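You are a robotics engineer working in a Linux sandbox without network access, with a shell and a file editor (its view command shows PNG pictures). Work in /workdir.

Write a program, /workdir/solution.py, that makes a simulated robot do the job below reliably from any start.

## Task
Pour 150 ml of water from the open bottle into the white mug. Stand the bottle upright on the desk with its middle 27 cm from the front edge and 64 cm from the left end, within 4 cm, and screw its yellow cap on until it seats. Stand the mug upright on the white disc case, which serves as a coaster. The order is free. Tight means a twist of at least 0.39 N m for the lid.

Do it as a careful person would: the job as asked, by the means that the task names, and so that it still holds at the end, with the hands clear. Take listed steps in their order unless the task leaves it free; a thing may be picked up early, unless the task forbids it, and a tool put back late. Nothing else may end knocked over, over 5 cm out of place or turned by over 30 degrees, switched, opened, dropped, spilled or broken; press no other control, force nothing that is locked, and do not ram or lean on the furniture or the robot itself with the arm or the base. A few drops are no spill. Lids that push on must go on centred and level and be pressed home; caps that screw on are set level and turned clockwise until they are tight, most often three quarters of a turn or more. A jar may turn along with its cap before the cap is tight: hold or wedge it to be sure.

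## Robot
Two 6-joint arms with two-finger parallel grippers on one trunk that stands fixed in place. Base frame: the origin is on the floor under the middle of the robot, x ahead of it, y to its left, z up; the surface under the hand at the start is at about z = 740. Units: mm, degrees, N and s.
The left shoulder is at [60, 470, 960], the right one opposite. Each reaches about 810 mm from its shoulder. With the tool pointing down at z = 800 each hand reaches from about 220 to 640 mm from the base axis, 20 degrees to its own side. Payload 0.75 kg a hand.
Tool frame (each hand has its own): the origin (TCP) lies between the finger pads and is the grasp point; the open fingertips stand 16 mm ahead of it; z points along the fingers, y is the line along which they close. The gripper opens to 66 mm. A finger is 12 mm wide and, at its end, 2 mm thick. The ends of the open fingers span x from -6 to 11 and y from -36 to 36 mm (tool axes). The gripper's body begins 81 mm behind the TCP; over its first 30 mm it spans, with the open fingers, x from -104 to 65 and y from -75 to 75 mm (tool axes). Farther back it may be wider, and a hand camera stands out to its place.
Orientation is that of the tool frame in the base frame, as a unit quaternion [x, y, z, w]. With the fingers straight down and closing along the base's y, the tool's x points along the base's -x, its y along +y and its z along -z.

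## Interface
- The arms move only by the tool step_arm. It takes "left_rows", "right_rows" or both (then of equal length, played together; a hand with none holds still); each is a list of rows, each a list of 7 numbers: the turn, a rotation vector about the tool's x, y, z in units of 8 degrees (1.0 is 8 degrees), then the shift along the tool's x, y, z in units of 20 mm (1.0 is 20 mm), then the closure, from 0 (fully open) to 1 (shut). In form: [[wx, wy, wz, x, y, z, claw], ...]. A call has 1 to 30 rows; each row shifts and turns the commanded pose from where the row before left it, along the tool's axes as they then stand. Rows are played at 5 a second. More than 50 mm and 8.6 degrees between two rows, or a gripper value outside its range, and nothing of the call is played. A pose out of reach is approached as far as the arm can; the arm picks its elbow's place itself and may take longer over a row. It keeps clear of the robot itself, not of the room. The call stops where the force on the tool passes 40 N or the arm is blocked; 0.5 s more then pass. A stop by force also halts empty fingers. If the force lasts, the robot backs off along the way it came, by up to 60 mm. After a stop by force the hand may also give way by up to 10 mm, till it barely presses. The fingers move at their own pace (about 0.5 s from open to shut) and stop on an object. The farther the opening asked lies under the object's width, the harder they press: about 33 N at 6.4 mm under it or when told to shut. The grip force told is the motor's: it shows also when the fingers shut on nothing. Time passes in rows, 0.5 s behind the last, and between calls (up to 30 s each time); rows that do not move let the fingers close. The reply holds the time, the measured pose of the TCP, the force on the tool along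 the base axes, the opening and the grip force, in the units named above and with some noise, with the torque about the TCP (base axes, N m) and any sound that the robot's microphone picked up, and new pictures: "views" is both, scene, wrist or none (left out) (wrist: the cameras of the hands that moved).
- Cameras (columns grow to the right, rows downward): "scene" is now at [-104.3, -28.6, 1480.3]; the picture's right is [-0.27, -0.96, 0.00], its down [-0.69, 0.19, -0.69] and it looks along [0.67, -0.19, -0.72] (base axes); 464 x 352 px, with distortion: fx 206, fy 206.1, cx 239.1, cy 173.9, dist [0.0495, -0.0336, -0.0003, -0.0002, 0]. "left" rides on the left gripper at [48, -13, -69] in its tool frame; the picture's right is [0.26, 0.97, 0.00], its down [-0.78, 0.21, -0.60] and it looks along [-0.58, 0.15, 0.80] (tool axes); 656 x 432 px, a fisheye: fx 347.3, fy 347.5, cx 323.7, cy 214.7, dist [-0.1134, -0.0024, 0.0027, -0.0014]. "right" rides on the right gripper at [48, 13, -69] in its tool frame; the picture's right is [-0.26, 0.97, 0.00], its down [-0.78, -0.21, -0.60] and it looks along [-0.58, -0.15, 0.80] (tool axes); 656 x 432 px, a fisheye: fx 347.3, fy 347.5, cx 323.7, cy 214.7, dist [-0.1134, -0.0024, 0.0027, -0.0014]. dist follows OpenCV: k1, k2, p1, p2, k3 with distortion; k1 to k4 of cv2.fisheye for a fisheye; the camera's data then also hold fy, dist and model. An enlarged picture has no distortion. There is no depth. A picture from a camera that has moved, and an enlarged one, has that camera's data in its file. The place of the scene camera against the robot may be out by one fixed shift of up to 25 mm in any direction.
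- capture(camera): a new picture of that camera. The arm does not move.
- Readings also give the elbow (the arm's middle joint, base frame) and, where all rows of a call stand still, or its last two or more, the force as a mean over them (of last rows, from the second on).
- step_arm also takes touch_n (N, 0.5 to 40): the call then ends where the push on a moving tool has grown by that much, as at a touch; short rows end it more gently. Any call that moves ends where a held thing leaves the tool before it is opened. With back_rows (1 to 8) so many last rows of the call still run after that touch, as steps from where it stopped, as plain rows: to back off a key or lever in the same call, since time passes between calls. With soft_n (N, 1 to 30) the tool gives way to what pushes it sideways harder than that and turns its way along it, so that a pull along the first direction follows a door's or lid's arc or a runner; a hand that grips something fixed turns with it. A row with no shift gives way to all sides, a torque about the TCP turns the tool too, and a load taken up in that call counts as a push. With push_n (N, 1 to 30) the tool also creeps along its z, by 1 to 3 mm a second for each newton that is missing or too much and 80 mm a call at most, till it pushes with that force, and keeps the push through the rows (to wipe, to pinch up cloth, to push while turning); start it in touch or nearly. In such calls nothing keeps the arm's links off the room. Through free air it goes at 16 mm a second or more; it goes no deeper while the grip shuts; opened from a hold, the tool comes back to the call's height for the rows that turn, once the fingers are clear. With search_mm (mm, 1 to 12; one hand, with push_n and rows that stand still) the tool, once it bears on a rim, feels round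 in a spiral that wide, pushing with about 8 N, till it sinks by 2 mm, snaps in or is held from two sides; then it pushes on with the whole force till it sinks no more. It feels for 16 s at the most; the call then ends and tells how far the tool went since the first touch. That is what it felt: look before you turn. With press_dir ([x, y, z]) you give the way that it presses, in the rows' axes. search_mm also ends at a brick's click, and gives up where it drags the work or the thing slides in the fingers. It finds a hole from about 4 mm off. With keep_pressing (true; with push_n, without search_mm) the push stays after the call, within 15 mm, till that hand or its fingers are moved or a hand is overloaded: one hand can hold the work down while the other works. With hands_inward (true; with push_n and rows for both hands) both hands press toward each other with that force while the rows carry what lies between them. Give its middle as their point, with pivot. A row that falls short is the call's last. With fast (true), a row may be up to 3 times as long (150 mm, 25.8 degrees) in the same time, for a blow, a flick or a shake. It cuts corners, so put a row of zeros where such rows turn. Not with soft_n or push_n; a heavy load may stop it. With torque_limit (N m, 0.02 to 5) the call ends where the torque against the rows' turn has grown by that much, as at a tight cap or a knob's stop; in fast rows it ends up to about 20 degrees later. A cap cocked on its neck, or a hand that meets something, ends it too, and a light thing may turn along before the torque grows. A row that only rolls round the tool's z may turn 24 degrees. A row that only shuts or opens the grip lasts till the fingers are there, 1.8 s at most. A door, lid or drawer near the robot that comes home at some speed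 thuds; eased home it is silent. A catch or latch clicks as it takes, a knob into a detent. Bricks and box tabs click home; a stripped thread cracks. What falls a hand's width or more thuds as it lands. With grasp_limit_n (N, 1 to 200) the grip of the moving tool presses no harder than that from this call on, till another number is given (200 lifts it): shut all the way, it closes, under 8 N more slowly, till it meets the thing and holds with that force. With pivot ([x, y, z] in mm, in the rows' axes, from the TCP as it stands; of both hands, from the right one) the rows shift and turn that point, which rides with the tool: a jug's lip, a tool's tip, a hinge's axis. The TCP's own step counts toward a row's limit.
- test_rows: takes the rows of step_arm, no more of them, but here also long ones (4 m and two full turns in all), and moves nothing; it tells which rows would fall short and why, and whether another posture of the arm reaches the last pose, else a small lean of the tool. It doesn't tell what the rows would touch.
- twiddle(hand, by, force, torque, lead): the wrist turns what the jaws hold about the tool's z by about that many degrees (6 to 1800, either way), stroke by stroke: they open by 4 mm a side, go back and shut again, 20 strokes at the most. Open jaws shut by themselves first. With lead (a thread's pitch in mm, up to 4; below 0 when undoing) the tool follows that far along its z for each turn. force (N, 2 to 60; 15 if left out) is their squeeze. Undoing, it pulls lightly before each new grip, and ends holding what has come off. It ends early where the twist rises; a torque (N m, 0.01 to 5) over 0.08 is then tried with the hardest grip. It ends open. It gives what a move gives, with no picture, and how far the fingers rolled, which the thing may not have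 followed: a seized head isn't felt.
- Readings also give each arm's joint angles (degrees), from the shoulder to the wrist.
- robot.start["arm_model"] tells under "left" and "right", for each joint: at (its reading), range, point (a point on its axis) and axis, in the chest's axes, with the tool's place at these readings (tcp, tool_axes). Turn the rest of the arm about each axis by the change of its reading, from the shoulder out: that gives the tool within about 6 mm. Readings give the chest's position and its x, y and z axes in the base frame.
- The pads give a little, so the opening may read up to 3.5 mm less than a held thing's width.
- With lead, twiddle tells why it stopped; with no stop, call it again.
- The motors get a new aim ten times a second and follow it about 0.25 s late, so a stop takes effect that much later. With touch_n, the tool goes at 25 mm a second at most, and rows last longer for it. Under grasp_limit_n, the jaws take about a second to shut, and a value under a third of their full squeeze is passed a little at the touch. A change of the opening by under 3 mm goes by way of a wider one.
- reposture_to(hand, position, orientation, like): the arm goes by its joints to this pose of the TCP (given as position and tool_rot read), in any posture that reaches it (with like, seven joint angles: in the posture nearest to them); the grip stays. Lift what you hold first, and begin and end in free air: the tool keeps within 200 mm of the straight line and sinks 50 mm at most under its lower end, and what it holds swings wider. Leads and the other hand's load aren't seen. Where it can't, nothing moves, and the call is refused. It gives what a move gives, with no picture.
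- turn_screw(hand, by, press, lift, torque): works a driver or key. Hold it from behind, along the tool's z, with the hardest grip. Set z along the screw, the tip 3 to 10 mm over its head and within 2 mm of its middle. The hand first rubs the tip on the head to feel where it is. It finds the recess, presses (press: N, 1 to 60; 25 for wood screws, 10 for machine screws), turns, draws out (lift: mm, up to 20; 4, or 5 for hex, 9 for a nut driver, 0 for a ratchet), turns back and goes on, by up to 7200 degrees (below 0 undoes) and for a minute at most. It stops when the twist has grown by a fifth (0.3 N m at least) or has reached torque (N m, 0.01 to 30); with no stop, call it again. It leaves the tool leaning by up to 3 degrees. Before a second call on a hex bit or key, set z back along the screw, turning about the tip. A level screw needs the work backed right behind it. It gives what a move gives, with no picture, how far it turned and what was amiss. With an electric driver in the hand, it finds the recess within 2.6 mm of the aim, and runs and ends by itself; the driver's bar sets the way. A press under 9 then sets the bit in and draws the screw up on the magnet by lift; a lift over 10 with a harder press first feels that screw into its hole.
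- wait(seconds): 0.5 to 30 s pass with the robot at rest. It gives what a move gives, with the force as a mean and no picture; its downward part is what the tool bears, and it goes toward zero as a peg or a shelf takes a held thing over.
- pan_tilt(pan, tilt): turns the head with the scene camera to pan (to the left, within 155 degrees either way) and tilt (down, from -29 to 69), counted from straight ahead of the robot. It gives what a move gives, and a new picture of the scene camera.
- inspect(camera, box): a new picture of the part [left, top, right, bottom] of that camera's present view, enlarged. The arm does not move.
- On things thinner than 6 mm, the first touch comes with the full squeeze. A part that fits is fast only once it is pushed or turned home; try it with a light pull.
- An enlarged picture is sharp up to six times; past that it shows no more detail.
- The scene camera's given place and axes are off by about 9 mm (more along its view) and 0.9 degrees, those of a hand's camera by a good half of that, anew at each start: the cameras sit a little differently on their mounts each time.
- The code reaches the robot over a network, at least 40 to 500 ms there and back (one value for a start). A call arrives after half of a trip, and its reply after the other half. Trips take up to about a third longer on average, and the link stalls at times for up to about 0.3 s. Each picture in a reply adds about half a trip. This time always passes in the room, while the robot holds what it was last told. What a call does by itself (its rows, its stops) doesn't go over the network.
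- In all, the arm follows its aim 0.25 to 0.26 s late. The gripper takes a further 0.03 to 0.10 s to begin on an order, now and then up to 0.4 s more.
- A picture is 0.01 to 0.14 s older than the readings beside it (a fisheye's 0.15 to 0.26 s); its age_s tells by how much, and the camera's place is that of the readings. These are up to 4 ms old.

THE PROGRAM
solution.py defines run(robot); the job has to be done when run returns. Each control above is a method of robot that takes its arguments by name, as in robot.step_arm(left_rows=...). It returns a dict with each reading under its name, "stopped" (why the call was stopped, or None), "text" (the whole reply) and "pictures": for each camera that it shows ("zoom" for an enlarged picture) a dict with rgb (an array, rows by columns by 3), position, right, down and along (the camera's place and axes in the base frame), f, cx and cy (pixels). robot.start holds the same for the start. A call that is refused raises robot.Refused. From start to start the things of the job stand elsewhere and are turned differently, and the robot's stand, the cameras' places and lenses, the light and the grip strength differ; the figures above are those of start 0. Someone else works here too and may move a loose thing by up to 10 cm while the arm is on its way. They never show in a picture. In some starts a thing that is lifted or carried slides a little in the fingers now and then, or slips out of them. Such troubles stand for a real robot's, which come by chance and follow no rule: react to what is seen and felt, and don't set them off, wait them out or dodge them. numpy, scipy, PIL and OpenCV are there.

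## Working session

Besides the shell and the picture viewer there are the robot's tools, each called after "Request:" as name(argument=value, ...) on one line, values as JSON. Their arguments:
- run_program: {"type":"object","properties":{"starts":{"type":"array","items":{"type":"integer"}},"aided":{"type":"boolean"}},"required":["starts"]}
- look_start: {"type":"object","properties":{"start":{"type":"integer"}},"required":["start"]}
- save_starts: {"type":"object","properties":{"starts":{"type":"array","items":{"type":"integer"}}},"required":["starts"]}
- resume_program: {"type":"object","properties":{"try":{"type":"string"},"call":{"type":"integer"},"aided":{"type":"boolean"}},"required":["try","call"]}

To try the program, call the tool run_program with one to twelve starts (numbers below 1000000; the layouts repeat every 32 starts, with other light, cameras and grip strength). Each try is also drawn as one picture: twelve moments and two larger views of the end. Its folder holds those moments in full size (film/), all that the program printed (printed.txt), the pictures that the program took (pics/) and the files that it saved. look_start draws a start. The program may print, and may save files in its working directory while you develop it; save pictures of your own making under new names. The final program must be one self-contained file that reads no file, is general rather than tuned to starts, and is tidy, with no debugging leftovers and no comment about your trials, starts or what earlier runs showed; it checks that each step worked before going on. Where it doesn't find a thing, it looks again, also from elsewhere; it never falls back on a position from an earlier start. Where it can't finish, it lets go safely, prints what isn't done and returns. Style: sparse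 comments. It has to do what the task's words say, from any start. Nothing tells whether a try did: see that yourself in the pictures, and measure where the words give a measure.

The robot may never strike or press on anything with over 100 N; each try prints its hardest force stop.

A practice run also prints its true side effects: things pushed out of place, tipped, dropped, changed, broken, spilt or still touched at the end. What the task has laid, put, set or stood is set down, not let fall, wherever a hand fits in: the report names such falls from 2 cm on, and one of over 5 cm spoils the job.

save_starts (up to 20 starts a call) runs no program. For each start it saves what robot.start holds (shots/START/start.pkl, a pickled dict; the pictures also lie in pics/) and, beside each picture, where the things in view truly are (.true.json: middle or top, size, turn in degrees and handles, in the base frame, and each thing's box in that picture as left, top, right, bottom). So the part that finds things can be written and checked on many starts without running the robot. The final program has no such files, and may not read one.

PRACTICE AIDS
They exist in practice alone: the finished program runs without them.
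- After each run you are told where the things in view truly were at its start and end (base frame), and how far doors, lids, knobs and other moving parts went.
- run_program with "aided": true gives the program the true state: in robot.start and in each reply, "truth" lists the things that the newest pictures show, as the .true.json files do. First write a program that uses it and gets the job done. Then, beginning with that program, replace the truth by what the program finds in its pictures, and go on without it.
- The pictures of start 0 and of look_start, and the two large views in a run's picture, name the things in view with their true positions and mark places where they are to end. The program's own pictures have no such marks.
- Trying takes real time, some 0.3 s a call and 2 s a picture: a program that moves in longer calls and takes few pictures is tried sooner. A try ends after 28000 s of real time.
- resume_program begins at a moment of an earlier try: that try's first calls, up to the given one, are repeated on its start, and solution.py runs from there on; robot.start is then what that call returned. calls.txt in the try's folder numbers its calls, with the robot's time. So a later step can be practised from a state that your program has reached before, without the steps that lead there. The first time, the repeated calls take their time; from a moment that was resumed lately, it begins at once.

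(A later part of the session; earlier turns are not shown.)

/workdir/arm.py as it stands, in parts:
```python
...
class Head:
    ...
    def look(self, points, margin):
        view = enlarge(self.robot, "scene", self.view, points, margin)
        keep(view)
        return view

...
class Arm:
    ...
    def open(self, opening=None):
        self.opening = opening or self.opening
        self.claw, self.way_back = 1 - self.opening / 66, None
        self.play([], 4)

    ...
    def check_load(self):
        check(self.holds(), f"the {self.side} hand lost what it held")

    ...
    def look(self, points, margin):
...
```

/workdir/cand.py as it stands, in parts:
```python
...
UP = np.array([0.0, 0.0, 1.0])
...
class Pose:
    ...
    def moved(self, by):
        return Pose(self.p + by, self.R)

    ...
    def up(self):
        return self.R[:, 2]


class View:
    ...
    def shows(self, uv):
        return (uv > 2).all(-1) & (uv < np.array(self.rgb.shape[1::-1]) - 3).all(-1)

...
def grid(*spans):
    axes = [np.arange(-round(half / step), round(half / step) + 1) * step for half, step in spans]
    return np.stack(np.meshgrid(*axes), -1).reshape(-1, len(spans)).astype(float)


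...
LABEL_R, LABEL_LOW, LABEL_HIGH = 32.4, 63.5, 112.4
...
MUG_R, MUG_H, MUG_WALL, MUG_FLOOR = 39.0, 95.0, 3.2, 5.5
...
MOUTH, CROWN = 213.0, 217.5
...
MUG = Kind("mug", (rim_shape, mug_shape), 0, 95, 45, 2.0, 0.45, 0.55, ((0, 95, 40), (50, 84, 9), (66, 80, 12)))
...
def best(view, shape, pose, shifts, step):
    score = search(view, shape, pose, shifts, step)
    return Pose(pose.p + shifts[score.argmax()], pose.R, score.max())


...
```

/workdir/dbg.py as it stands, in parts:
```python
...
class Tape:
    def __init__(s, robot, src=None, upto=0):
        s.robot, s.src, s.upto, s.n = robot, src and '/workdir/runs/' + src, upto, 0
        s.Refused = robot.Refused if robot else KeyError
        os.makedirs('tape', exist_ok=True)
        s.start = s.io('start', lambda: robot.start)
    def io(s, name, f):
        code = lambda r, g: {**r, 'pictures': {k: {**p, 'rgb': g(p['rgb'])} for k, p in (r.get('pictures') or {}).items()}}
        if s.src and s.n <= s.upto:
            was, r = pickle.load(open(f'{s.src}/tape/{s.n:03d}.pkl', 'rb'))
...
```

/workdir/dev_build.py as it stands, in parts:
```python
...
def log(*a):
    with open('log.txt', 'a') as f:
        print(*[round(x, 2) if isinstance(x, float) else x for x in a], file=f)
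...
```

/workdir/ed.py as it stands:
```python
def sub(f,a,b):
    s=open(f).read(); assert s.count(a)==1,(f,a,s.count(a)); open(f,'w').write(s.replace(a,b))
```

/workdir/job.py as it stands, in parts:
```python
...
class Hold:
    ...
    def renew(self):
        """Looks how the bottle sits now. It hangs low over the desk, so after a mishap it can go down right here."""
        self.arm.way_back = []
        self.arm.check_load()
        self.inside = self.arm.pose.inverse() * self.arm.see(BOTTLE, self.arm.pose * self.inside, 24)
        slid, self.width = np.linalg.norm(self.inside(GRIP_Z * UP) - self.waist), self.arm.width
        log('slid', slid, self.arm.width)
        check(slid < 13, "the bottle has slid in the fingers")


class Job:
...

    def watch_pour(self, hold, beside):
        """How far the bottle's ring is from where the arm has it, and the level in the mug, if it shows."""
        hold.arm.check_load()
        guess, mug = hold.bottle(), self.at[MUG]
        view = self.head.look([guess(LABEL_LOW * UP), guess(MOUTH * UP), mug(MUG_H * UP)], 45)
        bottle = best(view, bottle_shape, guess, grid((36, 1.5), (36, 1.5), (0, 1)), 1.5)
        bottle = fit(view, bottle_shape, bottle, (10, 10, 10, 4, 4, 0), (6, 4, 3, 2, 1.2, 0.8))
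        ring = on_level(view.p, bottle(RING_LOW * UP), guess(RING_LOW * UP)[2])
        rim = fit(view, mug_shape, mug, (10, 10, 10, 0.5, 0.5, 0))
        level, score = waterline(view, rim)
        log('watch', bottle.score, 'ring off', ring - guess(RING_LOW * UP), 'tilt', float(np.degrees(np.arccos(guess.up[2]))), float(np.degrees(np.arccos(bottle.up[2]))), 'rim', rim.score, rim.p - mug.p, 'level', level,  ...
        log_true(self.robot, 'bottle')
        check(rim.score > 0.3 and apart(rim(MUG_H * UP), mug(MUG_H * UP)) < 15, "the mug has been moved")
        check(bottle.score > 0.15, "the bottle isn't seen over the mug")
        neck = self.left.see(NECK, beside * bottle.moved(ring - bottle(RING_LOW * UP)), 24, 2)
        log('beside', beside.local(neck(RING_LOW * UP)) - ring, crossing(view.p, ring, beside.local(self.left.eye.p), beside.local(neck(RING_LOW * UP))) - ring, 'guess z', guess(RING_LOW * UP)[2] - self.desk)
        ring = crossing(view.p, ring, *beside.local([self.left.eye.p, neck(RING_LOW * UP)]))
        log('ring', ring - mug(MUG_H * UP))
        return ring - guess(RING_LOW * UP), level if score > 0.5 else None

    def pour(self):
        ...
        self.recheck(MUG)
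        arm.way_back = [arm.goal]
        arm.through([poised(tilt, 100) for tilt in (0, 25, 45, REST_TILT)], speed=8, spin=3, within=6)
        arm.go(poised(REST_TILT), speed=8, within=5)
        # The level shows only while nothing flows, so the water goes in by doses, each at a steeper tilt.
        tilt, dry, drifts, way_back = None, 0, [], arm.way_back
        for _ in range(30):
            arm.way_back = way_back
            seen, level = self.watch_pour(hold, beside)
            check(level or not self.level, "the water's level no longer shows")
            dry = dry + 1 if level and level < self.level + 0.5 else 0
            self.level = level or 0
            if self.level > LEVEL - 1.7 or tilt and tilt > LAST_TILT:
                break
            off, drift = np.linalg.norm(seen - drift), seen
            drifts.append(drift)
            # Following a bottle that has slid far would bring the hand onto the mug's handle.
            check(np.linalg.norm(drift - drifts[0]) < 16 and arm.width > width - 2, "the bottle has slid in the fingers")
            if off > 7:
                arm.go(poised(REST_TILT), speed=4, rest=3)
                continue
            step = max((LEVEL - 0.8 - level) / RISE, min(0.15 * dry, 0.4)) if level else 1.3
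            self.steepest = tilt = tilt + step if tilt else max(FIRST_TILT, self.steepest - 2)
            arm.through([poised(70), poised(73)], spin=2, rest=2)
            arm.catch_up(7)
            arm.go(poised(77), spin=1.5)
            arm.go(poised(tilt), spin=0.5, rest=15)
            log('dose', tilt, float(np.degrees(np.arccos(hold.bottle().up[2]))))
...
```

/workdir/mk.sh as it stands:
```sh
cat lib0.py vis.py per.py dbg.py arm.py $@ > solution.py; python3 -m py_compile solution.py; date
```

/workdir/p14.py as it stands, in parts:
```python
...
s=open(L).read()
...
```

Request:
run_program(starts=[312,315,251,219,296], aided=true)

```text
start 312: the program ran to its end; ended at 808 s after 605 calls; force stops 0; side effects: none; picture: runs/057_start312/film.png
truly, at the start (base frame, mm): water bottle middle [415.0, -47.0, 846.0], turned 134.0 degrees; mug middle [425.0, 87.0, 787.0], turned -90.0 degrees; left desk end top [465.0, -105.0, 740.0], turned -90.0 degrees; sealed white disc case middle [540.0, 0.0, 745.0], turned -90.0 degrees; lid middle [310.0, -200.0, 746.0], turned -90.0 degrees; sponge middle [588.0, -210.0, 756.0]
truly, at the end (base frame, mm): water bottle middle [386.0, -129.0, 846.0], turned 96.0 degrees; mug middle [557.0, -14.0, 798.0], turned -60.0 degrees; left desk end top [465.0, -105.0, 740.0], turned -90.0 degrees; sealed white disc case middle [538.0, 1.0, 745.0], turned -90.0 degrees; microfibre cloth middle [601.0, 329.0, 743.0], its own corners [[424.0, 487.0, 743.0], [445.0, 164.0, 744.0], [767.0, 178.0, 743.0], [747.0, 500.0, 745.0]], 100% lying open; keyboard middle [465.0, -450.0, 753.0], turned -88.0 degrees; lid middle [386.0, -129.0, 950.0], turned 95.0 degrees
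truly, parts that move: monitor turns from 0 (shut) to -8 (open) degrees: 0 at the start, 0 to 0 on the way, 0 at the end; first amplifier level knob turns from 0 (shut) to 270 (open) degrees: 25 at the start, 25 to 25 on the way, 25 at the end
pour: the bottle has slid in the fingers
pour: the bottle isn't seen over the mug
pour: the bottle has slid in the fingers
Done, with about 145 ml in the mug.

start 315: the program ran to its end; ended at 570 s after 437 calls; force stops 0; side effects: none; picture: runs/057_start315/film.png
truly, at the start (base frame, mm): water bottle middle [461.0, -87.0, 846.0], turned -56.0 degrees; mug middle [475.0, 37.0, 787.0], turned -90.0 degrees; left desk end top [515.0, -155.0, 740.0], turned -90.0 degrees; sealed white disc case middle [590.0, -50.0, 745.0], turned -90.0 degrees; lid middle [360.0, -250.0, 746.0], turned -90.0 degrees
truly, at the end (base frame, mm): water bottle middle [447.0, -180.0, 846.0], turned -56.0 degrees; mug middle [596.0, -64.0, 798.0], turned -95.0 degrees; left desk end top [515.0, -155.0, 740.0], turned -90.0 degrees; sealed white disc case middle [592.0, -48.0, 745.0], turned -90.0 degrees; lid middle [447.0, -180.0, 950.0], turned 29.0 degrees; microfibre cloth middle [651.0, 279.0, 743.0], its own corners [[474.0, 437.0, 743.0], [495.0, 114.0, 744.0], [817.0, 128.0, 743.0], [797.0, 450.0, 745.0]], 100% lying open; keyboard middle [515.0, -500.0, 753.0], turned -88.0 degrees
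Done, with about 144 ml in the mug.

start 251: the program ran to its end; ended at 770 s after 503 calls; force stops 2, the hardest at 40 N; side effects: none; picture: runs/057_start251/film.png
truly, at the start (base frame, mm): water bottle middle [461.0, -87.0, 846.0], turned -56.0 degrees; mug middle [475.0, 37.0, 787.0], turned -90.0 degrees; left desk end top [515.0, -155.0, 740.0], turned -90.0 degrees; sealed white disc case middle [590.0, -50.0, 745.0], turned -90.0 degrees; lid middle [360.0, -250.0, 746.0], turned -90.0 degrees
truly, at the end (base frame, mm): water bottle middle [438.0, -171.0, 846.0], turned -89.0 degrees; mug middle [589.0, -58.0, 798.0], turned -122.0 degrees; left desk end top [515.0, -155.0, 740.0], turned -90.0 degrees; sealed white disc case middle [593.0, -49.0, 745.0], turned -90.0 degrees; lid middle [438.0, -171.0, 950.0], turned 36.0 degrees; microfibre cloth middle [651.0, 279.0, 743.0], its own corners [[474.0, 437.0, 743.0], [495.0, 114.0, 744.0], [817.0, 128.0, 743.0], [797.0, 450.0, 745.0]], 100% lying open; keyboard middle [515.0, -500.0, 753.0], turned -88.0 degrees
seat_mug: the right arm stopped: stopped in row 3 (right hand): the force on the tool passed its limit at 40 N (the readings are from after the stop); the commanded pose is now the measured one
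Done, with about 149 ml in the mug.

start 219: the program ran to its end; ended at 808 s after 478 calls; force stops 0; side effects: none; picture: runs/057_start219/film.png
truly, at the start (base frame, mm): water bottle middle [461.0, -87.0, 846.0], turned -56.0 degrees; mug middle [475.0, 37.0, 787.0], turned -90.0 degrees; left desk end top [515.0, -155.0, 740.0], turned -90.0 degrees; sealed white disc case middle [590.0, -50.0, 745.0], turned -90.0 degrees; lid middle [360.0, -250.0, 746.0], turned -90.0 degrees; sponge middle [638.0, -260.0, 756.0]
truly, at the end (base frame, mm): water bottle middle [444.0, -176.0, 846.0], turned -85.0 degrees; mug middle [618.0, -52.0, 798.0], turned -31.0 degrees; left desk end top [515.0, -155.0, 740.0], turned -90.0 degrees; sealed white disc case middle [592.0, -50.0, 745.0], turned -90.0 degrees; lid middle [444.0, -176.0, 950.0], turned 33.0 degrees; microfibre cloth middle [651.0, 279.0, 743.0], its own corners [[474.0, 437.0, 743.0], [495.0, 114.0, 744.0], [817.0, 128.0, 743.0], [797.0, 450.0, 745.0]], 100% lying open; keyboard middle [515.0, -500.0, 753.0], turned -88.0 degrees
seat_mug: the right hand's camera lost sight of the mug
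Done, with about 148 ml in the mug.

start 296: the program ran to its end; ended at 514 s after 380 calls; force stops 0; side effects: none; picture: runs/057_start296/film.png
truly, at the start (base frame, mm): water bottle middle [403.0, -174.0, 846.0], turned -180.0 degrees; mug middle [400.0, 60.0, 787.0], turned -108.0 degrees; left desk end top [465.0, -105.0, 740.0], turned -90.0 degrees; sealed white disc case middle [540.0, 0.0, 745.0], turned -90.0 degrees; lid middle [310.0, -200.0, 746.0], turned -90.0 degrees; keyboard middle [465.0, -450.0, 753.0], turned -88.0 degrees; sponge middle [588.0, -210.0, 756.0]
truly, at the end (base frame, mm): water bottle middle [396.0, -133.0, 846.0], turned -180.0 degrees; mug middle [545.0, -13.0, 798.0], turned -108.0 degrees; left desk end top [465.0, -105.0, 740.0], turned -90.0 degrees; sealed white disc case middle [539.0, 2.0, 745.0], turned -90.0 degrees; microfibre cloth middle [601.0, 329.0, 743.0], its own corners [[424.0, 487.0, 743.0], [445.0, 164.0, 744.0], [767.0, 178.0, 743.0], [747.0, 500.0, 745.0]], 100% lying open; keyboard middle [465.0, -450.0, 753.0], turned -88.0 degrees; lid middle [396.0, -133.0, 950.0], turned 38.0 degrees
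truly, parts that move: monitor turns from 0 (shut) to -8 (open) degrees: 0 at the start, 0 to 0 on the way, 0 at the end
Done, with about 150 ml in the mug.
```

```bash
cd /workdir; sed -n '/^cap roll/,$p' runs/057_start312/log.txt | grep -v "view\|cands" | sed -n 9,20p | cut -c1-200; for s in 315 251 219 296; do echo == $s; grep "^pinch\|^place\|MISSED\|JOLT" runs/057_start$s/log.txt | sed 's/np.float64//g' | cut -c1-160; done; echo; grep -n -B14 -A8 "MISSED" runs/057_start251/log.txt | grep -v "view\|cands" | cut -c1-250
```

```text
right #499 t 694.2 goal [ 318.7 -201.1  787.6] err [-0.5  0.7 -0.9] [-0.   0.2  0.2] F [3. 4. 5.] q [ 46.  24. 115.   0.  41. -96.] w 47.8 
   see cap [ 312.4 -202.5  735.2] [-0.7  0.7] 0.88 in tool [-3.5  5.6 38.1]
right #501 t 696.8 goal [ 312.  -202.   769.2] err [ 0.6 -0.8 -0.5] [-0.4  0.  -0. ] F [3. 2. 5.] q [ 47.  26. 116.  -2.  38. -94.] w 47.8 
   see cap [ 311.  -199.3  735.3] [-1.4  1.6] 0.82 in tool [-4.  -1.9 19.8]
right #503 t 699.1 goal [ 310.5 -198.8  755.3] err [-1.  -2.8 -0.3] [-0.3  0.4 -0. ] F [-5. -7. 10.] q [ 48.  28. 116.  -4.  37. -92.] w 48.0 
right #504 t 700.2 goal [ 310.5 -198.7  757.8] err [-1.  -2.9 -2.8] [-0.4  0.4 -0. ] F [-4. -5.  6.] q [ 48.  28. 116.  -4.  37. -92.] w 48.0 
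right #505 t 701.4 goal [ 310.5 -198.7  757.8] err [-1.5 -2.4 -2.8] [-0.4  0.4 -0. ] F [-7. -8.  2.] q [ 48.  28. 116.  -4.  37. -91.] w 47.8 
right #506 t 702.5 goal [ 310.5 -198.7  757.8] err [-2.1 -1.7 -2.8] [-0.4  0.4 -0.1] F [-4. -5.  2.] q [ 48.  28. 116.  -4.  37. -91.] w 47.8 
right #507 t 703.6 goal [ 310.5 -198.7  757.8] err [ 0.2  0.6 -1.5] [-0.2  0.1 -0.2] F [-2. -2.  3.] q [ 48.  28. 116.  -4.  37. -91.] w 47.8 
right #508 t 705.4 goal [ 310.5 -198.7  757.8] err [ 0.7  1.1 -1.4] [ 0.  -0.1 -0.1] F [-1. -1.  1.] q [ 49.  28. 116.  -4.  37. -91.] w 30.6 
   TRUE lid [311.0, -200.0, 747.0] [32.0, 32.0, 13.0] -90.0 0 [740.0, 753.0]
   see cap [ 311.7 -197.1  736.3] [-2.   2.3] 0.67 in tool [-0.6 -0.2  6.8]
== 315
place [ 471.2 -176.5  754.8] [ 10. -10.   0.]
pinch ('right', (-1.0), (3.0), (61.0), (53.0), (1.0), (30.0))
place [391.2 -96.5 754.8] [-70.  70.   0.]
== 251
place [ 431.9 -172.   748.3] [ 10. -20.   0.]
pinch ('right', (-0.0), (3.0), (51.0), (53.0), (1.0), (30.0))
JOLT
MISSED the right arm stopped: stopped in row 3 (right hand): the force on the tool passed its limit at 40 N (the readings are from after the stop); the commande
pinch ('right', (3.0), (5.0), (81.0), (24.0), (1.0), (37.0))
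place [351.9 -82.  748.3] [-70.  70.   0.]
== 219
place [ 457.3 -212.1  751. ] [ 10. -20.   0.]
pinch ('right', (-0.0), (3.0), (51.0), (53.0), (1.0), (30.0))
MISSED the right hand's camera lost sight of the mug
pinch ('right', (7.0), (8.0), (-11.0), (23.0), (1.0), (44.0))
place [ 377.3 -122.1  751. ] [-70.  70.   0.]
== 296
pinch ('left', (13.0), (4.0), (-70.0), (-45.0), (-1.0), (37.0))
place [312.4 -60.4 743.9] [-70.  70.   0.]

165-right #110 t 159.1 goal [452.2  82.5 818.9] err [-0.4 -0.  -6.3] [-0.1 -0.2  0.1] F [2. 4. 1.] q [55. 58. 48. -3. 43.  6.] w 44.2 
166-right #111 t 160.5 goal [452.2  82.5 818.9] err [-1.2 -1.4 -6.8] [-0.7  0.   0.3] F [-1. -3. -1.] q [55. 58. 48. -3. 44.  5.] w 44.2 
167-right #112 t 161.9 goal [452.2  82.5 818.9] err [-2.6 -1.4 -4.6] [-0.8  0.8  0.1] F [-13. -18.  -2.] q [55. 58. 47. -3. 45.  5.] w 44.2 
168-right #113 t 163.3 goal [452.2  82.5 818.9] err [-1.1 -0.9 -3.8] [-0.3  0.7 -0.2] F [-2. -2. -1.] q [55. 58. 47. -3. 44.  6.] w 44.2 
169-right #114 t 165.2 goal [452.2  82.5 818.9] err [-0.8 -0.7 -3.4] [-0.3  0.6 -0.3] F [-3. -4. -0.] q [55. 58. 47. -3. 44.  6.] w 7.0 
170-   TRUE mug [478.0, 36.0, 790.0] [116.0, 78.0, 95.0] -89.0 4 [739.0, 841.0] [[478.0, -17.0, 799.0]]
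171-right #116 t 167.8 goal [452.2  82.5 848.9] err [ -2.3  -3.4 -25.8] [-1.9  1.8 -0.4] F [ -6.  -7. -11.] q [55. 58. 45. -2. 48.  5.] w 6.9 
172-right #117 t 169.4 goal [452.2  82.5 848.9] err [ -0.4  -0.4 -19.9] [-0.5  0.8 -0.2] F [-4. -6. -1.] q [55. 58. 46. -2. 47.  5.] w 6.9 stops so far: 1, the hardest at 40 N | stopped in row 3 (right hand): the force on the tool passed its limit at
173-JOLT
174-right #118 t 171.5 goal [452.2  82.5 848.9] err [ -2.4  -4.  -23.8] [-1.6  1.4 -0.2] F [17. 24. -7.] q [55. 58. 46. -3. 48.  5.] w 6.9 stops so far: 1, the hardest at 40 N
175-right #119 t 173.1 goal [452.2  82.5 848.9] err [ -1.3  -1.6 -19.1] [-1.   1.  -0.1] F [ -6.  -8. -10.] q [55. 58. 46. -2. 48.  5.] w 6.9 stops so far: 1, the hardest at 40 N
176-right #120 t 174.4 goal [452.2  82.5 848.9] err [  0.6  -0.7 -14.9] [-0.7  0.4 -0.1] F [15. 22. -9.] q [55. 57. 46. -3. 47.  5.] w 6.9 stops so far: 1, the hardest at 40 N
177-right #121 t 175.8 goal [452.2  82.5 848.9] err [ 0.8  0.1 -8.2] [-0.4  0.2 -0.2] F [  6.   8. -12.] q [55. 57. 46. -3. 47.  5.] w 6.9 stops so far: 1, the hardest at 40 N
178-right #122 t 177.2 goal [452.2  82.5 848.9] err [1.1 0.9 0.3] [ 0.2 -0.2 -0. ] F [-10. -15.  -2.] q [55. 56. 46. -3. 48.  5.] w 6.9 stops so far: 2, the hardest at 40 N | stopped in row 3 (right hand): the force on the tool passed its limit at 40
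179:MISSED the right arm stopped: stopped in row 3 (right hand): the force on the tool passed its limit at 40 N (the readings are from after the stop); the commanded pose is now the measured one
180-   TRUE water bottle [450.0, -187.0, 846.0] [64.0, 64.0, 213.0] -86.0 0 [740.0, 953.0]
181-   TRUE mug [481.0, 38.0, 824.0] [116.0, 78.0, 95.0] -89.0 5 [773.0, 875.0] [[481.0, -15.0, 832.0]]
182-   TRUE lid [360.0, -250.0, 746.0] [32.0, 32.0, 13.0] -90.0 0 [740.0, 753.0]
183-right #124 t 179.0 goal [452.2  82.5 848.9] err [ 0.  -0.4 -3.2] [-0.1  0.2 -0.2] F [11. 13. -0.] q [55. 56. 46. -3. 48.  5.] w 6.9 stops so far: 2, the hardest at 40 N
184-right #125 t 180.3 goal [452.2  82.5 848.9] err [-0.1 -0.6 -3.6] [-0.2  0.2 -0.2] F [ 4.  6. -1.] q [55. 56. 46. -3. 48.  5.] w 6.9 stops so far: 2, the hardest at 40 N
185-right #126 t 181.7 goal [452.2  82.5 848.9] err [-0.2 -0.6 -4. ] [-0.2  0.2 -0.2] F [ 3.  4. -1.] q [55. 56. 46. -3. 47.  5.] w 6.9 stops so far: 2, the hardest at 40 N
186-right #127 t 186.9 goal [452.2  82.5 848.9] err [  2.3   3.1 -32.9] [ 1.2 -0.7 -0.2] F [1. 0. 6.] q [55. 58. 48. -3. 42.  6.] w 7.0 stops so far: 2, the hardest at 40 N
187-right #128 t 189.1 goal [454.5  85.6 816. ] err [-0.1  0.3  0.5] [-0.1 -0.  -0. ] F [-7. -8.  0.] q [55. 58. 48. -3. 42.  6.] w 43.9 stops so far: 2, the hardest at 40 N
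```

```bash
cd /workdir && grep -n -B12 -A4 "MISSED" runs/057_start219/log.txt | grep -v "view" | cut -c1-220; echo; grep -n "watch\|MISSED\|dose\|TRUE water\|=====\|^ring\|slid " runs/057_start312/log.txt | sed -n '/pour/,/close_bottle/p' | cut -c1-200 | head -70
```

```text
129-   see mug [479.5  52.7 743.3] [-1.4  0.2] 0.61 in tool [-72.3  -9.6 110.1]
131-   spot mug [474.2  35.5 756.6] 0.72
133-   spot disc case [597.8 -69.7 749.3] 0.59
134-pinch ('right', np.float64(-0.0), np.float64(3.0), np.float64(51.0), np.float64(53.0), np.float64(1.0), np.float64(30.0))
135-right #91 t 152.7 goal [455.9  78.7 881.3] err [ -1.8  -2.9 -11.8] [-1.3  1.   0.1] F [-18. -26.  -0.] q [55. 55. 43. -4. 54.  5.] w 44.0 
136-right #92 t 154.1 goal [455.9  78.7 881.3] err [ -0.8  -1.6 -10.7] [-0.9  0.7  0.2] F [ -8. -12.  -2.] q [55. 55. 43. -4. 53.  5.] w 44.0 
137-right #93 t 155.7 goal [455.9  78.7 881.3] err [ 0.1  0.7 -5.2] [-0.5  0.3  0.1] F [4. 5. 1.] q [55. 55. 42. -4. 53.  5.] w 44.0 
139-   cands 10 [ 7.6  7.1 10.3  9.6]
140-   see mug [476.3  60.8 731.3] [-2.1  0.4] 0.1 in tool [ 28.  -23.3  41.6]
141:MISSED the right hand's camera lost sight of the mug
142-   TRUE water bottle [449.0, -194.0, 846.0] [64.0, 64.0, 213.0] -82.0 0 [740.0, 953.0]
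143-   TRUE mug [455.0, -32.0, 787.0] [116.0, 78.0, 95.0] -90.0 0 [740.0, 835.0] [[455.0, -85.0, 795.0]]
144-   TRUE lid [360.0, -250.0, 746.0] [32.0, 32.0, 13.0] -90.0 0 [740.0, 753.0]
145-right #96 t 158.7 goal [455.9  78.7 881.3] err [-0.1  0.9 -5.3] [-0.4  0.2  0.1] F [3. 4. 2.] q [55. 55. 42. -4. 53.  5.] w 44.0 

175:===== pour
227:   TRUE water bottle [390.0, -137.0, 846.0] [64.0, 64.0, 213.0] 138.0 0 [740.0, 953.0]
234:slid 16.0 58.1
235:MISSED the bottle has slid in the fingers
236:   TRUE water bottle [388.0, -139.0, 856.0] [64.0, 64.0, 213.0] 140.0 0 [749.0, 963.0]
248:===== pour
301:   TRUE water bottle [390.0, -141.0, 847.0] [64.0, 64.0, 213.0] 136.0 0 [740.0, 953.0]
308:slid 4.32 58.1
317:slid 4.49 58.1
318:   TRUE water bottle [473.0, -162.0, 864.0] [64.0, 64.0, 213.0] 66.0 5 [754.0, 974.0]
324:watch 0.24 ring off [-25.2 -29.5   0. ] tilt 60.98 60.49 rim 0.91 [-1.2  0.   1.2] level 39.88 0.05
325:   TRUE water bottle [570.0, -157.0, 870.0] [64.0, 64.0, 213.0] 46.0 58 [777.0, 963.0]
330:ring [ 16.1 -77.7  73.8]
333:watch 0.26 ring off [-25.9 -29.8   0. ] tilt 61.06 61.64 rim 0.7 [0.2 0.  0. ] level 39.31 0.07
334:   TRUE water bottle [580.0, -126.0, 881.0] [64.0, 64.0, 213.0] 47.0 58 [788.0, 975.0]
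339:ring [ 27.  -48.1  86.2]
343:dose 79.5 81.39
344:   TRUE water bottle [571.0, -111.0, 878.0] [64.0, 64.0, 213.0] 25.0 79 [815.0, 941.0]
348:watch 0.24 ring off [-35.6 -35.5   0. ] tilt 62.18 61.26 rim 0.71 [ 0.1 -0.  -0.1] level 82.23 0.1
349:   TRUE water bottle [572.0, -131.0, 857.0] [64.0, 64.0, 213.0] 52.0 60 [767.0, 946.0]
354:ring [ 19.3 -51.1  58. ]
357:watch 0.23 ring off [-36.2 -35.4   0. ] tilt 62.25 61.82 rim 0.64 [ 0.7  0.2 -0.5] level 39.26 0.07
358:   TRUE water bottle [577.0, -126.0, 862.0] [64.0, 64.0, 213.0] 53.0 60 [773.0, 952.0]
363:ring [ 23.2 -46.6  63.9]
367:dose 80.8 82.65
368:   TRUE water bottle [577.0, -111.0, 880.0] [64.0, 64.0, 213.0] 24.0 80 [820.0, 941.0]
372:watch 0.24 ring off [-36.3 -35.6   0. ] tilt 62.23 61.75 rim 0.61 [ 0.3  0.2 -0.5] level 38.58 0.09
373:   TRUE water bottle [579.0, -125.0, 860.0] [64.0, 64.0, 213.0] 53.0 60 [770.0, 950.0]
378:ring [ 25.  -45.4  61.2]
382:dose 82.1 83.86
383:   TRUE water bottle [578.0, -110.0, 882.0] [64.0, 64.0, 213.0] 23.0 81 [824.0, 940.0]
387:watch 0.25 ring off [-36.  -35.6   0. ] tilt 62.1 61.67 rim 0.65 [ 0.8  0.3 -0.6] level 40.35 0.06
388:   TRUE water bottle [580.0, -124.0, 861.0] [64.0, 64.0, 213.0] 53.0 60 [771.0, 951.0]
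393:ring [ 25.6 -44.7  63.3]
397:dose 83.4 84.88
398:   TRUE water bottle [577.0, -110.0, 882.0] [64.0, 64.0, 213.0] 21.0 82 [825.0, 939.0]
402:watch 0.22 ring off [-35.6 -35.7   0. ] tilt 62.26 62.18 rim 0.62 [ 0.6  0.1 -0.5] level 26.71 0.42
403:   TRUE water bottle [579.0, -124.0, 862.0] [64.0, 64.0, 213.0] 53.0 60 [772.0, 951.0]
408:ring [ 25.6 -44.   63.6]
413:dose 84.7 86.56
414:   TRUE water bottle [577.0, -109.0, 884.0] [64.0, 64.0, 213.0] 17.0 84 [830.0, 938.0]
418:watch 0.07 ring off [22.5 34.   0. ] tilt 62.09 62.15 rim 0.63 [ 0.2  0.1 -0.3] level 34.96 0.81
419:   TRUE water bottle [579.0, -127.0, 860.0] [64.0, 64.0, 213.0] 54.0 59 [769.0, 950.0]
420:MISSED the bottle isn't seen over the mug
421:   TRUE water bottle [579.0, -127.0, 860.0] [64.0, 64.0, 213.0] 54.0 59 [770.0, 950.0]
439:===== pour
494:   TRUE water bottle [458.0, -162.0, 846.0] [64.0, 64.0, 213.0] 67.0 0 [740.0, 953.0]
501:slid 15.31 58.3
502:MISSED the bottle has slid in the fingers
503:   TRUE water bottle [457.0, -164.0, 855.0] [64.0, 64.0, 213.0] 66.0 1 [748.0, 961.0]
515:===== pour
570:   TRUE water bottle [458.0, -165.0, 847.0] [64.0, 64.0, 213.0] 62.0 1 [740.0, 953.0]
577:slid 5.45 58.6
583:slid 6.56 57.9
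584:   TRUE water bottle [472.0, -152.0, 867.0] [64.0, 64.0, 213.0] 11.0 5 [757.0, 976.0]
590:watch 0.26 ring off [-19.9 -19.8   0. ] tilt 62.15 60.88 rim 0.85 [-0.6  0.1  0.8] level 34.97 0.86
591:   TRUE water bottle [572.0, -146.0, 874.0] [64.0, 64.0, 213.0] 7.0 59 [790.0, 958.0]
596:ring [ 16.9 -67.1  77. ]
599:watch 0.25 ring off [-20.9 -19.9   0. ] tilt 62.17 62.1 rim 0.72 [-0.3 -0.1  0.5] level 34.95 0.82
600:   TRUE water bottle [579.0, -127.0, 884.0] [64.0, 64.0, 213.0] 7.0 59 [800.0, 969.0]
605:ring [ 24.1 -47.7  87.5]
609:dose 82.7 85.93
610:   TRUE water bottle [575.0, -109.0, 880.0] [64.0, 64.0, 213.0] 7.0 83 [833.0, 927.0]
614:watch 0.22 ring off [-19.9 -20.2   0. ] tilt 63.59 62.36 rim 0.71 [ 0.1  0.2 -0.2] level 34.78 0.87
615:   TRUE water bottle [578.0, -124.0, 863.0] [64.0, 64.0, 213.0] 7.0 60 [779.0, 946.0]
620:ring [ 23.5 -43.6  63.4]
624:dose 83.5 86.6
625:   TRUE water bottle [575.0, -109.0, 881.0] [64.0, 64.0, 213.0] 7.0 83 [835.0, 926.0]
629:watch 0.24 ring off [-24.8 -20.7   0. ] tilt 63.28 62.15 rim 0.72 [-0.2 -0.   0.1] level 35.52 0.86
630:   TRUE water bottle [574.0, -125.0, 862.0] [64.0, 64.0, 213.0] 11.0 60 [777.0, 947.0]
```

```bash
cd /workdir && python3 - <<'EOF'
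import glob,re,numpy as np
N=lambda s:[float(x) for x in re.findall(r'-?\d+\.?\d*',s)]
F=[];M=[];S=[]
for d in sorted(sum([glob.glob(f'runs/{p}_start*') for p in ('036','037','038','046','057')],[])):
    o=[]
    for l in open(d+'/log.txt'):
        if l.startswith('watch'): n=N(l); o.append(n[:3])
        if l.startswith('=====') and o:
            o=np.array(o); F.append(np.abs(o[0,1:]).max()); M.append(np.abs(o[:,1:]).max()); S.append(o[:,0].min()); o=[]
print(np.sort(F).round()); print(np.sort(M).round()); print(np.sort(S))
EOF
```

```text
[ 2.  2.  2.  3.  4.  4.  5.  5.  5.  5.  6.  6.  6.  6.  7.  8.  8.  8.
  8.  9. 10. 10. 10. 11. 11. 11. 12. 13. 16. 18. 18. 18. 18. 19. 20. 20.
 23. 25. 26. 27. 30.]
[ 2.  4.  4.  5.  5.  5.  6.  6.  6.  7.  7.  8.  9.  9.  9. 10. 10. 10.
 11. 11. 11. 12. 13. 14. 15. 17. 19. 19. 20. 20. 21. 22. 22. 23. 25. 25.
 27. 28. 29. 36. 36.]
[0.07 0.16 0.22 0.22 0.22 0.23 0.23 0.23 0.24 0.24 0.25 0.25 0.25 0.25
 0.25 0.25 0.26 0.26 0.27 0.27 0.27 0.27 0.27 0.27 0.27 0.27 0.27 0.28
 0.28 0.28 0.29 0.29 0.29 0.29 0.29 0.3  0.3  0.3  0.3  0.3  0.3 ]
```

```bash
cd /workdir && cat > p22.py <<'EOF'
from ed import sub
sub('job.py', '''    def watch_pour(self, hold, beside):
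        """How far the bottle's ring is from where the arm has it, and the level in the mug, if it shows."""
        hold.arm.check_load()
        guess, mug = hold.bottle(), self.at[MUG]
        view = self.head.look([guess(LABEL_LOW * UP), guess(MOUTH * UP), mug(MUG_H * UP)], 45)
        bottle = best(view, bottle_shape, guess, grid((36, 1.5), (36, 1.5), (0, 1)), 1.5)
''', '''    def watch_pour(self, guess, beside):
        """How far the bottle's ring is from the guess, and the level in the mug, if it shows."""
        mug = self.at[MUG]
        view = self.head.look([guess(LABEL_LOW * UP), guess(MOUTH * UP), mug(MUG_H * UP)], 45)
        bottle = best(view, bottle_shape, guess, grid((42, 1.5), (42, 1.5), (0, 1)), 1.5)
''')
sub('job.py', "np.degrees(np.arccos(guess.up[2])))", "np.degrees(np.arccos(guess.up[2])) )")
sub('job.py', '''            seen, level = self.watch_pour(hold, beside)
''', '''            arm.check_load()
            off, level = self.watch_pour(hold.bottle().moved(drift), beside)
''')
sub('job.py', '''            off, drift = np.linalg.norm(seen - drift), seen
''', '''            drift = drift + off
''')
sub('job.py', "            if off > 7:\n", "            if np.linalg.norm(off) > 7:\n")
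EOF
python3 p22.py && sh mk.sh job.py && sed -n '/def watch_pour/,/def gauge/p' job.py | grep -v "^ *log"; grep -n "repo" runs/054_start315/calls.txt | tail -12 | tr '\n' ';'; tail -3 runs/054_start315/calls.txt
```

```text
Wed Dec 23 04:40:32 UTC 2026
    def watch_pour(self, guess, beside):
        """How far the bottle's ring is from the guess, and the level in the mug, if it shows."""
        mug = self.at[MUG]
        view = self.head.look([guess(LABEL_LOW * UP), guess(MOUTH * UP), mug(MUG_H * UP)], 45)
        bottle = best(view, bottle_shape, guess, grid((42, 1.5), (42, 1.5), (0, 1)), 1.5)
        bottle = fit(view, bottle_shape, bottle, (10, 10, 10, 4, 4, 0), (6, 4, 3, 2, 1.2, 0.8))
        ring = on_level(view.p, bottle(RING_LOW * UP), guess(RING_LOW * UP)[2])
        rim = fit(view, mug_shape, mug, (10, 10, 10, 0.5, 0.5, 0))
        level, score = waterline(view, rim)
        check(rim.score > 0.3 and apart(rim(MUG_H * UP), mug(MUG_H * UP)) < 15, "the mug has been moved")
        check(bottle.score > 0.15, "the bottle isn't seen over the mug")
        neck = self.left.see(NECK, beside * bottle.moved(ring - bottle(RING_LOW * UP)), 24, 2)
        ring = crossing(view.p, ring, *beside.local([self.left.eye.p, neck(RING_LOW * UP)]))
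        return ring - guess(RING_LOW * UP), level if score > 0.5 else None

    def pour(self):
        if self.level > LEAST_LEVEL:
            return
        self.seat_mug()
        self.find(CAP)
        station, arm, mug = self.station(), self.right, self.at[MUG].p
        # From the mug's right the arm has the shortest reach, and the hand leaves the view into the mug free.
        heading, drift = bearing(mug - self.head.view.p) + 18, np.zeros(3)

        def waist(tilt, back):
            reach = np.interp(tilt, [0, REST_TILT, 70], [105, 136, 119])
            return mug - drift + reach * along(heading - 90) - back * along(heading)

        def poised(tilt, back=0):
            return hold.tool(waist(tilt, back) + (MUG_H + 38) * UP, heading, -tilt)

        beside = self.overlook(heading - 90)
        hold = self.take_bottle(arm)
        width = arm.width
        self.carry(hold, waist(0, 100), heading)
        self.recheck(MUG)
        arm.way_back = [arm.goal]
        arm.through([poised(tilt, 100) for tilt in (0, 25, 45, REST_TILT)], speed=8, spin=3, within=6)
        arm.go(poised(REST_TILT), speed=8, within=5)
        # The level shows only while nothing flows, so the water goes in by doses, each at a steeper tilt.
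        tilt, dry, drifts, way_back = None, 0, [], arm.way_back
        for _ in range(30):
            arm.way_back = way_back
            arm.check_load()
            off, level = self.watch_pour(hold.bottle().moved(drift), beside)
            check(level or not self.level, "the water's level no longer shows")
            dry = dry + 1 if level and level < self.level + 0.5 else 0
            self.level = level or 0
            if self.level > LEVEL - 1.7 or tilt and tilt > LAST_TILT:
                break
            drift = drift + off
            drifts.append(drift)
            # Following a bottle that has slid far would bring the hand onto the mug's handle.
            check(np.linalg.norm(drift - drifts[0]) < 16 and arm.width > width - 2, "the bottle has slid in the fingers")
            if np.linalg.norm(off) > 7:
                arm.go(poised(REST_TILT), speed=4, rest=3)
                continue
            step = max((LEVEL - 0.8 - level) / RISE, min(0.15 * dry, 0.4)) if level else 1.3
            self.steepest = tilt = tilt + step if tilt else max(FIRST_TILT, self.steepest - 2)
            arm.through([poised(70), poised(73)], spin=2, rest=2)
            arm.catch_up(7)
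            arm.go(poised(77), spin=1.5)
            arm.go(poised(tilt), spin=0.5, rest=15)
            arm.go(poised(70), spin=3, rest=4)
            arm.go(poised(REST_TILT), spin=3, rest=4)
        arm.go(poised(REST_TILT, 100), speed=8, within=6)
        arm.through([poised(tilt, 100) for tilt in (45, 25, 0)], speed=8, spin=3)
        hold.renew()
        self.put_bottle(hold, station)
        self.left.leave()
        self.gauge()
        check(self.level > LEAST_LEVEL, "there is too little water in the mug")

    def gauge(self):
407:407 470.6 s reposture_to;430:430 487.2 s reposture_to;457:457 518.1 s reposture_to;480:480 534.7 s reposture_to;507:507 565.3 s reposture_to;530:530 581.9 s reposture_to;533:533 587.1 s reposture_to;556:556 603.9 s reposture_to;581:581 631.1 s reposture_to;604:604 648.1 s reposture_to;647:647 704.9 s reposture_to;681:681 756.6 s reposture_to;679 752.4 s step_arm
680 754.9 s step_arm
681 756.6 s reposture_to
```

Request:
resume_program(try="054_start315", call=681, aided=true)

```text
start 315: the program crashed; ended at 757 s after 0 calls; force stops 20, the hardest at 40 N; side effects: none; picture: runs/058_start315/film.png
truly, at the start (base frame, mm): water bottle middle [461.0, -87.0, 846.0], turned -56.0 degrees; mug middle [475.0, 37.0, 787.0], turned -90.0 degrees; left desk end top [515.0, -155.0, 740.0], turned -90.0 degrees; sealed white disc case middle [590.0, -50.0, 745.0], turned -90.0 degrees; lid middle [360.0, -250.0, 746.0], turned -90.0 degrees
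truly, at the end (base frame, mm): water bottle middle [455.0, -189.0, 846.0], turned -95.0 degrees; mug middle [595.0, 49.0, 787.0], turned -27.0 degrees; left desk end top [515.0, -155.0, 740.0], turned -90.0 degrees; sealed white disc case middle [600.0, -73.0, 745.0], turned -89.0 degrees; keyboard middle [515.0, -500.0, 753.0], turned -88.0 degrees; lid middle [360.0, -250.0, 746.0], turned -90.0 degrees
Traceback (most recent call last):
  File "solution.py", line 1471, in run
    job = Job(robot)
  File "solution.py", line 878, in __init__
    self.arms = self.left, self.right = Arm(robot, "left"), Arm(robot, "right")
                                        ~~~^^^^^^^^^^^^^^^
  File "solution.py", line 557, in __init__
    self.lens = robot.start["pictures"][side]
                ~~~~~~~~~~~~~~~~~~~~~~~^^^^^^
KeyError: 'left'
```

Request:
resume_program(try="054_start315", call=199, aided=true)

```text
start 315: the program crashed; ended at 275 s after 0 calls; force stops 0; side effects: none; picture: runs/059_start315/film.png
truly, at the start (base frame, mm): water bottle middle [461.0, -87.0, 846.0], turned -56.0 degrees; mug middle [475.0, 37.0, 787.0], turned -90.0 degrees; left desk end top [515.0, -155.0, 740.0], turned -90.0 degrees; sealed white disc case middle [590.0, -50.0, 745.0], turned -90.0 degrees; lid middle [360.0, -250.0, 746.0], turned -90.0 degrees
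truly, at the end (base frame, mm): water bottle middle [455.0, -189.0, 846.0], turned -95.0 degrees; mug middle [539.0, 29.0, 796.0], turned -65.0 degrees; left desk end top [515.0, -155.0, 740.0], turned -90.0 degrees; sealed white disc case middle [594.0, -54.0, 745.0], turned -90.0 degrees; keyboard middle [515.0, -500.0, 753.0], turned -88.0 degrees; lid middle [360.0, -250.0, 746.0], turned -90.0 degrees
Traceback (most recent call last):
  File "solution.py", line 1471, in run
    job = Job(robot)
  File "solution.py", line 878, in __init__
    self.arms = self.left, self.right = Arm(robot, "left"), Arm(robot, "right")
                                        ~~~^^^^^^^^^^^^^^^
  File "solution.py", line 557, in __init__
    self.lens = robot.start["pictures"][side]
                ~~~~~~~~~~~~~~~~~~~~~~~^^^^^^
KeyError: 'left'
```

```bash
cd /workdir && python3 - <<'EOF'
from ed import sub
sub('dbg.py', "        s.start = s.io('start', lambda: robot.start)\n", "        s.start = s.io('start', lambda: robot.start)\n        if 'left' not in s.start['pictures'] or 'right' not in s.start['pictures']:\n            s.start = {**s.start, 'pictures': {c: robot.capture(camera=c)['pictures'][c] for c in ('left', 'right')}}\n")
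EOF
sh mk.sh job.py
```

```text
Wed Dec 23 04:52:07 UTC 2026
```

Request:
resume_program(try="054_start315", call=681, aided=true)

```text
start 315: the program ran to its end; ended at 1417 s after 519 calls; force stops 0; side effects: none; picture: runs/060_start315/film.png
truly, at the start (base frame, mm): water bottle middle [461.0, -87.0, 846.0], turned -56.0 degrees; mug middle [475.0, 37.0, 787.0], turned -90.0 degrees; left desk end top [515.0, -155.0, 740.0], turned -90.0 degrees; sealed white disc case middle [590.0, -50.0, 745.0], turned -90.0 degrees; lid middle [360.0, -250.0, 746.0], turned -90.0 degrees
truly, at the end (base frame, mm): water bottle middle [448.0, -182.0, 846.0], turned -124.0 degrees; mug middle [623.0, -77.0, 798.0], turned -42.0 degrees; left desk end top [515.0, -155.0, 740.0], turned -90.0 degrees; sealed white disc case middle [601.0, -75.0, 745.0], turned -89.0 degrees; lid middle [448.0, -182.0, 950.0], turned 37.0 degrees; microfibre cloth middle [651.0, 279.0, 743.0], its own corners [[474.0, 437.0, 743.0], [495.0, 114.0, 744.0], [817.0, 128.0, 743.0], [797.0, 450.0, 745.0]], 100% lying open; keyboard middle [515.0, -500.0, 753.0], turned -88.0 degrees
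seat_mug: the right hand's camera lost sight of the mug
Done, with about 145 ml in the mug.
```

Request:
resume_program(try="054_start315", call=199, aided=true)

```text
start 315: the program ran to its end; ended at 1420 s after 953 calls; force stops 3, the hardest at 40 N; side effects: none; picture: runs/061_start315/film.png
truly, at the start (base frame, mm): water bottle middle [461.0, -87.0, 846.0], turned -56.0 degrees; mug middle [475.0, 37.0, 787.0], turned -90.0 degrees; left desk end top [515.0, -155.0, 740.0], turned -90.0 degrees; sealed white disc case middle [590.0, -50.0, 745.0], turned -90.0 degrees; lid middle [360.0, -250.0, 746.0], turned -90.0 degrees
truly, at the end (base frame, mm): water bottle middle [449.0, -173.0, 846.0], turned -151.0 degrees; mug middle [609.0, -75.0, 798.0], turned -80.0 degrees; left desk end top [515.0, -155.0, 740.0], turned -90.0 degrees; sealed white disc case middle [603.0, -64.0, 745.0], turned -89.0 degrees; lid middle [449.0, -173.0, 950.0], turned 39.0 degrees; microfibre cloth middle [651.0, 279.0, 743.0], its own corners [[474.0, 437.0, 743.0], [495.0, 114.0, 744.0], [817.0, 128.0, 743.0], [797.0, 450.0, 745.0]], 100% lying open; keyboard middle [515.0, -500.0, 753.0], turned -88.0 degrees
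seat_mug: the disc case has been moved
seat_mug: the disc case has been moved
seat_mug: the right hand has no way to the mug
seat_mug: the disc case has been moved
seat_mug: the right arm stopped: stopped in row 3 (right hand): the force on the tool passed its limit at 40 N (the readings are from after the stop); the commanded pose is now the measured one
withdrawing the right hand: the right arm stopped: stopped in row 7 (right hand): the force on the tool passed its limit at 40 N (the readings are from after the stop); the commanded pose is now the measured one
seat_mug: the bottle has slid in the fingers
Done, with about 146 ml in the mug.
```

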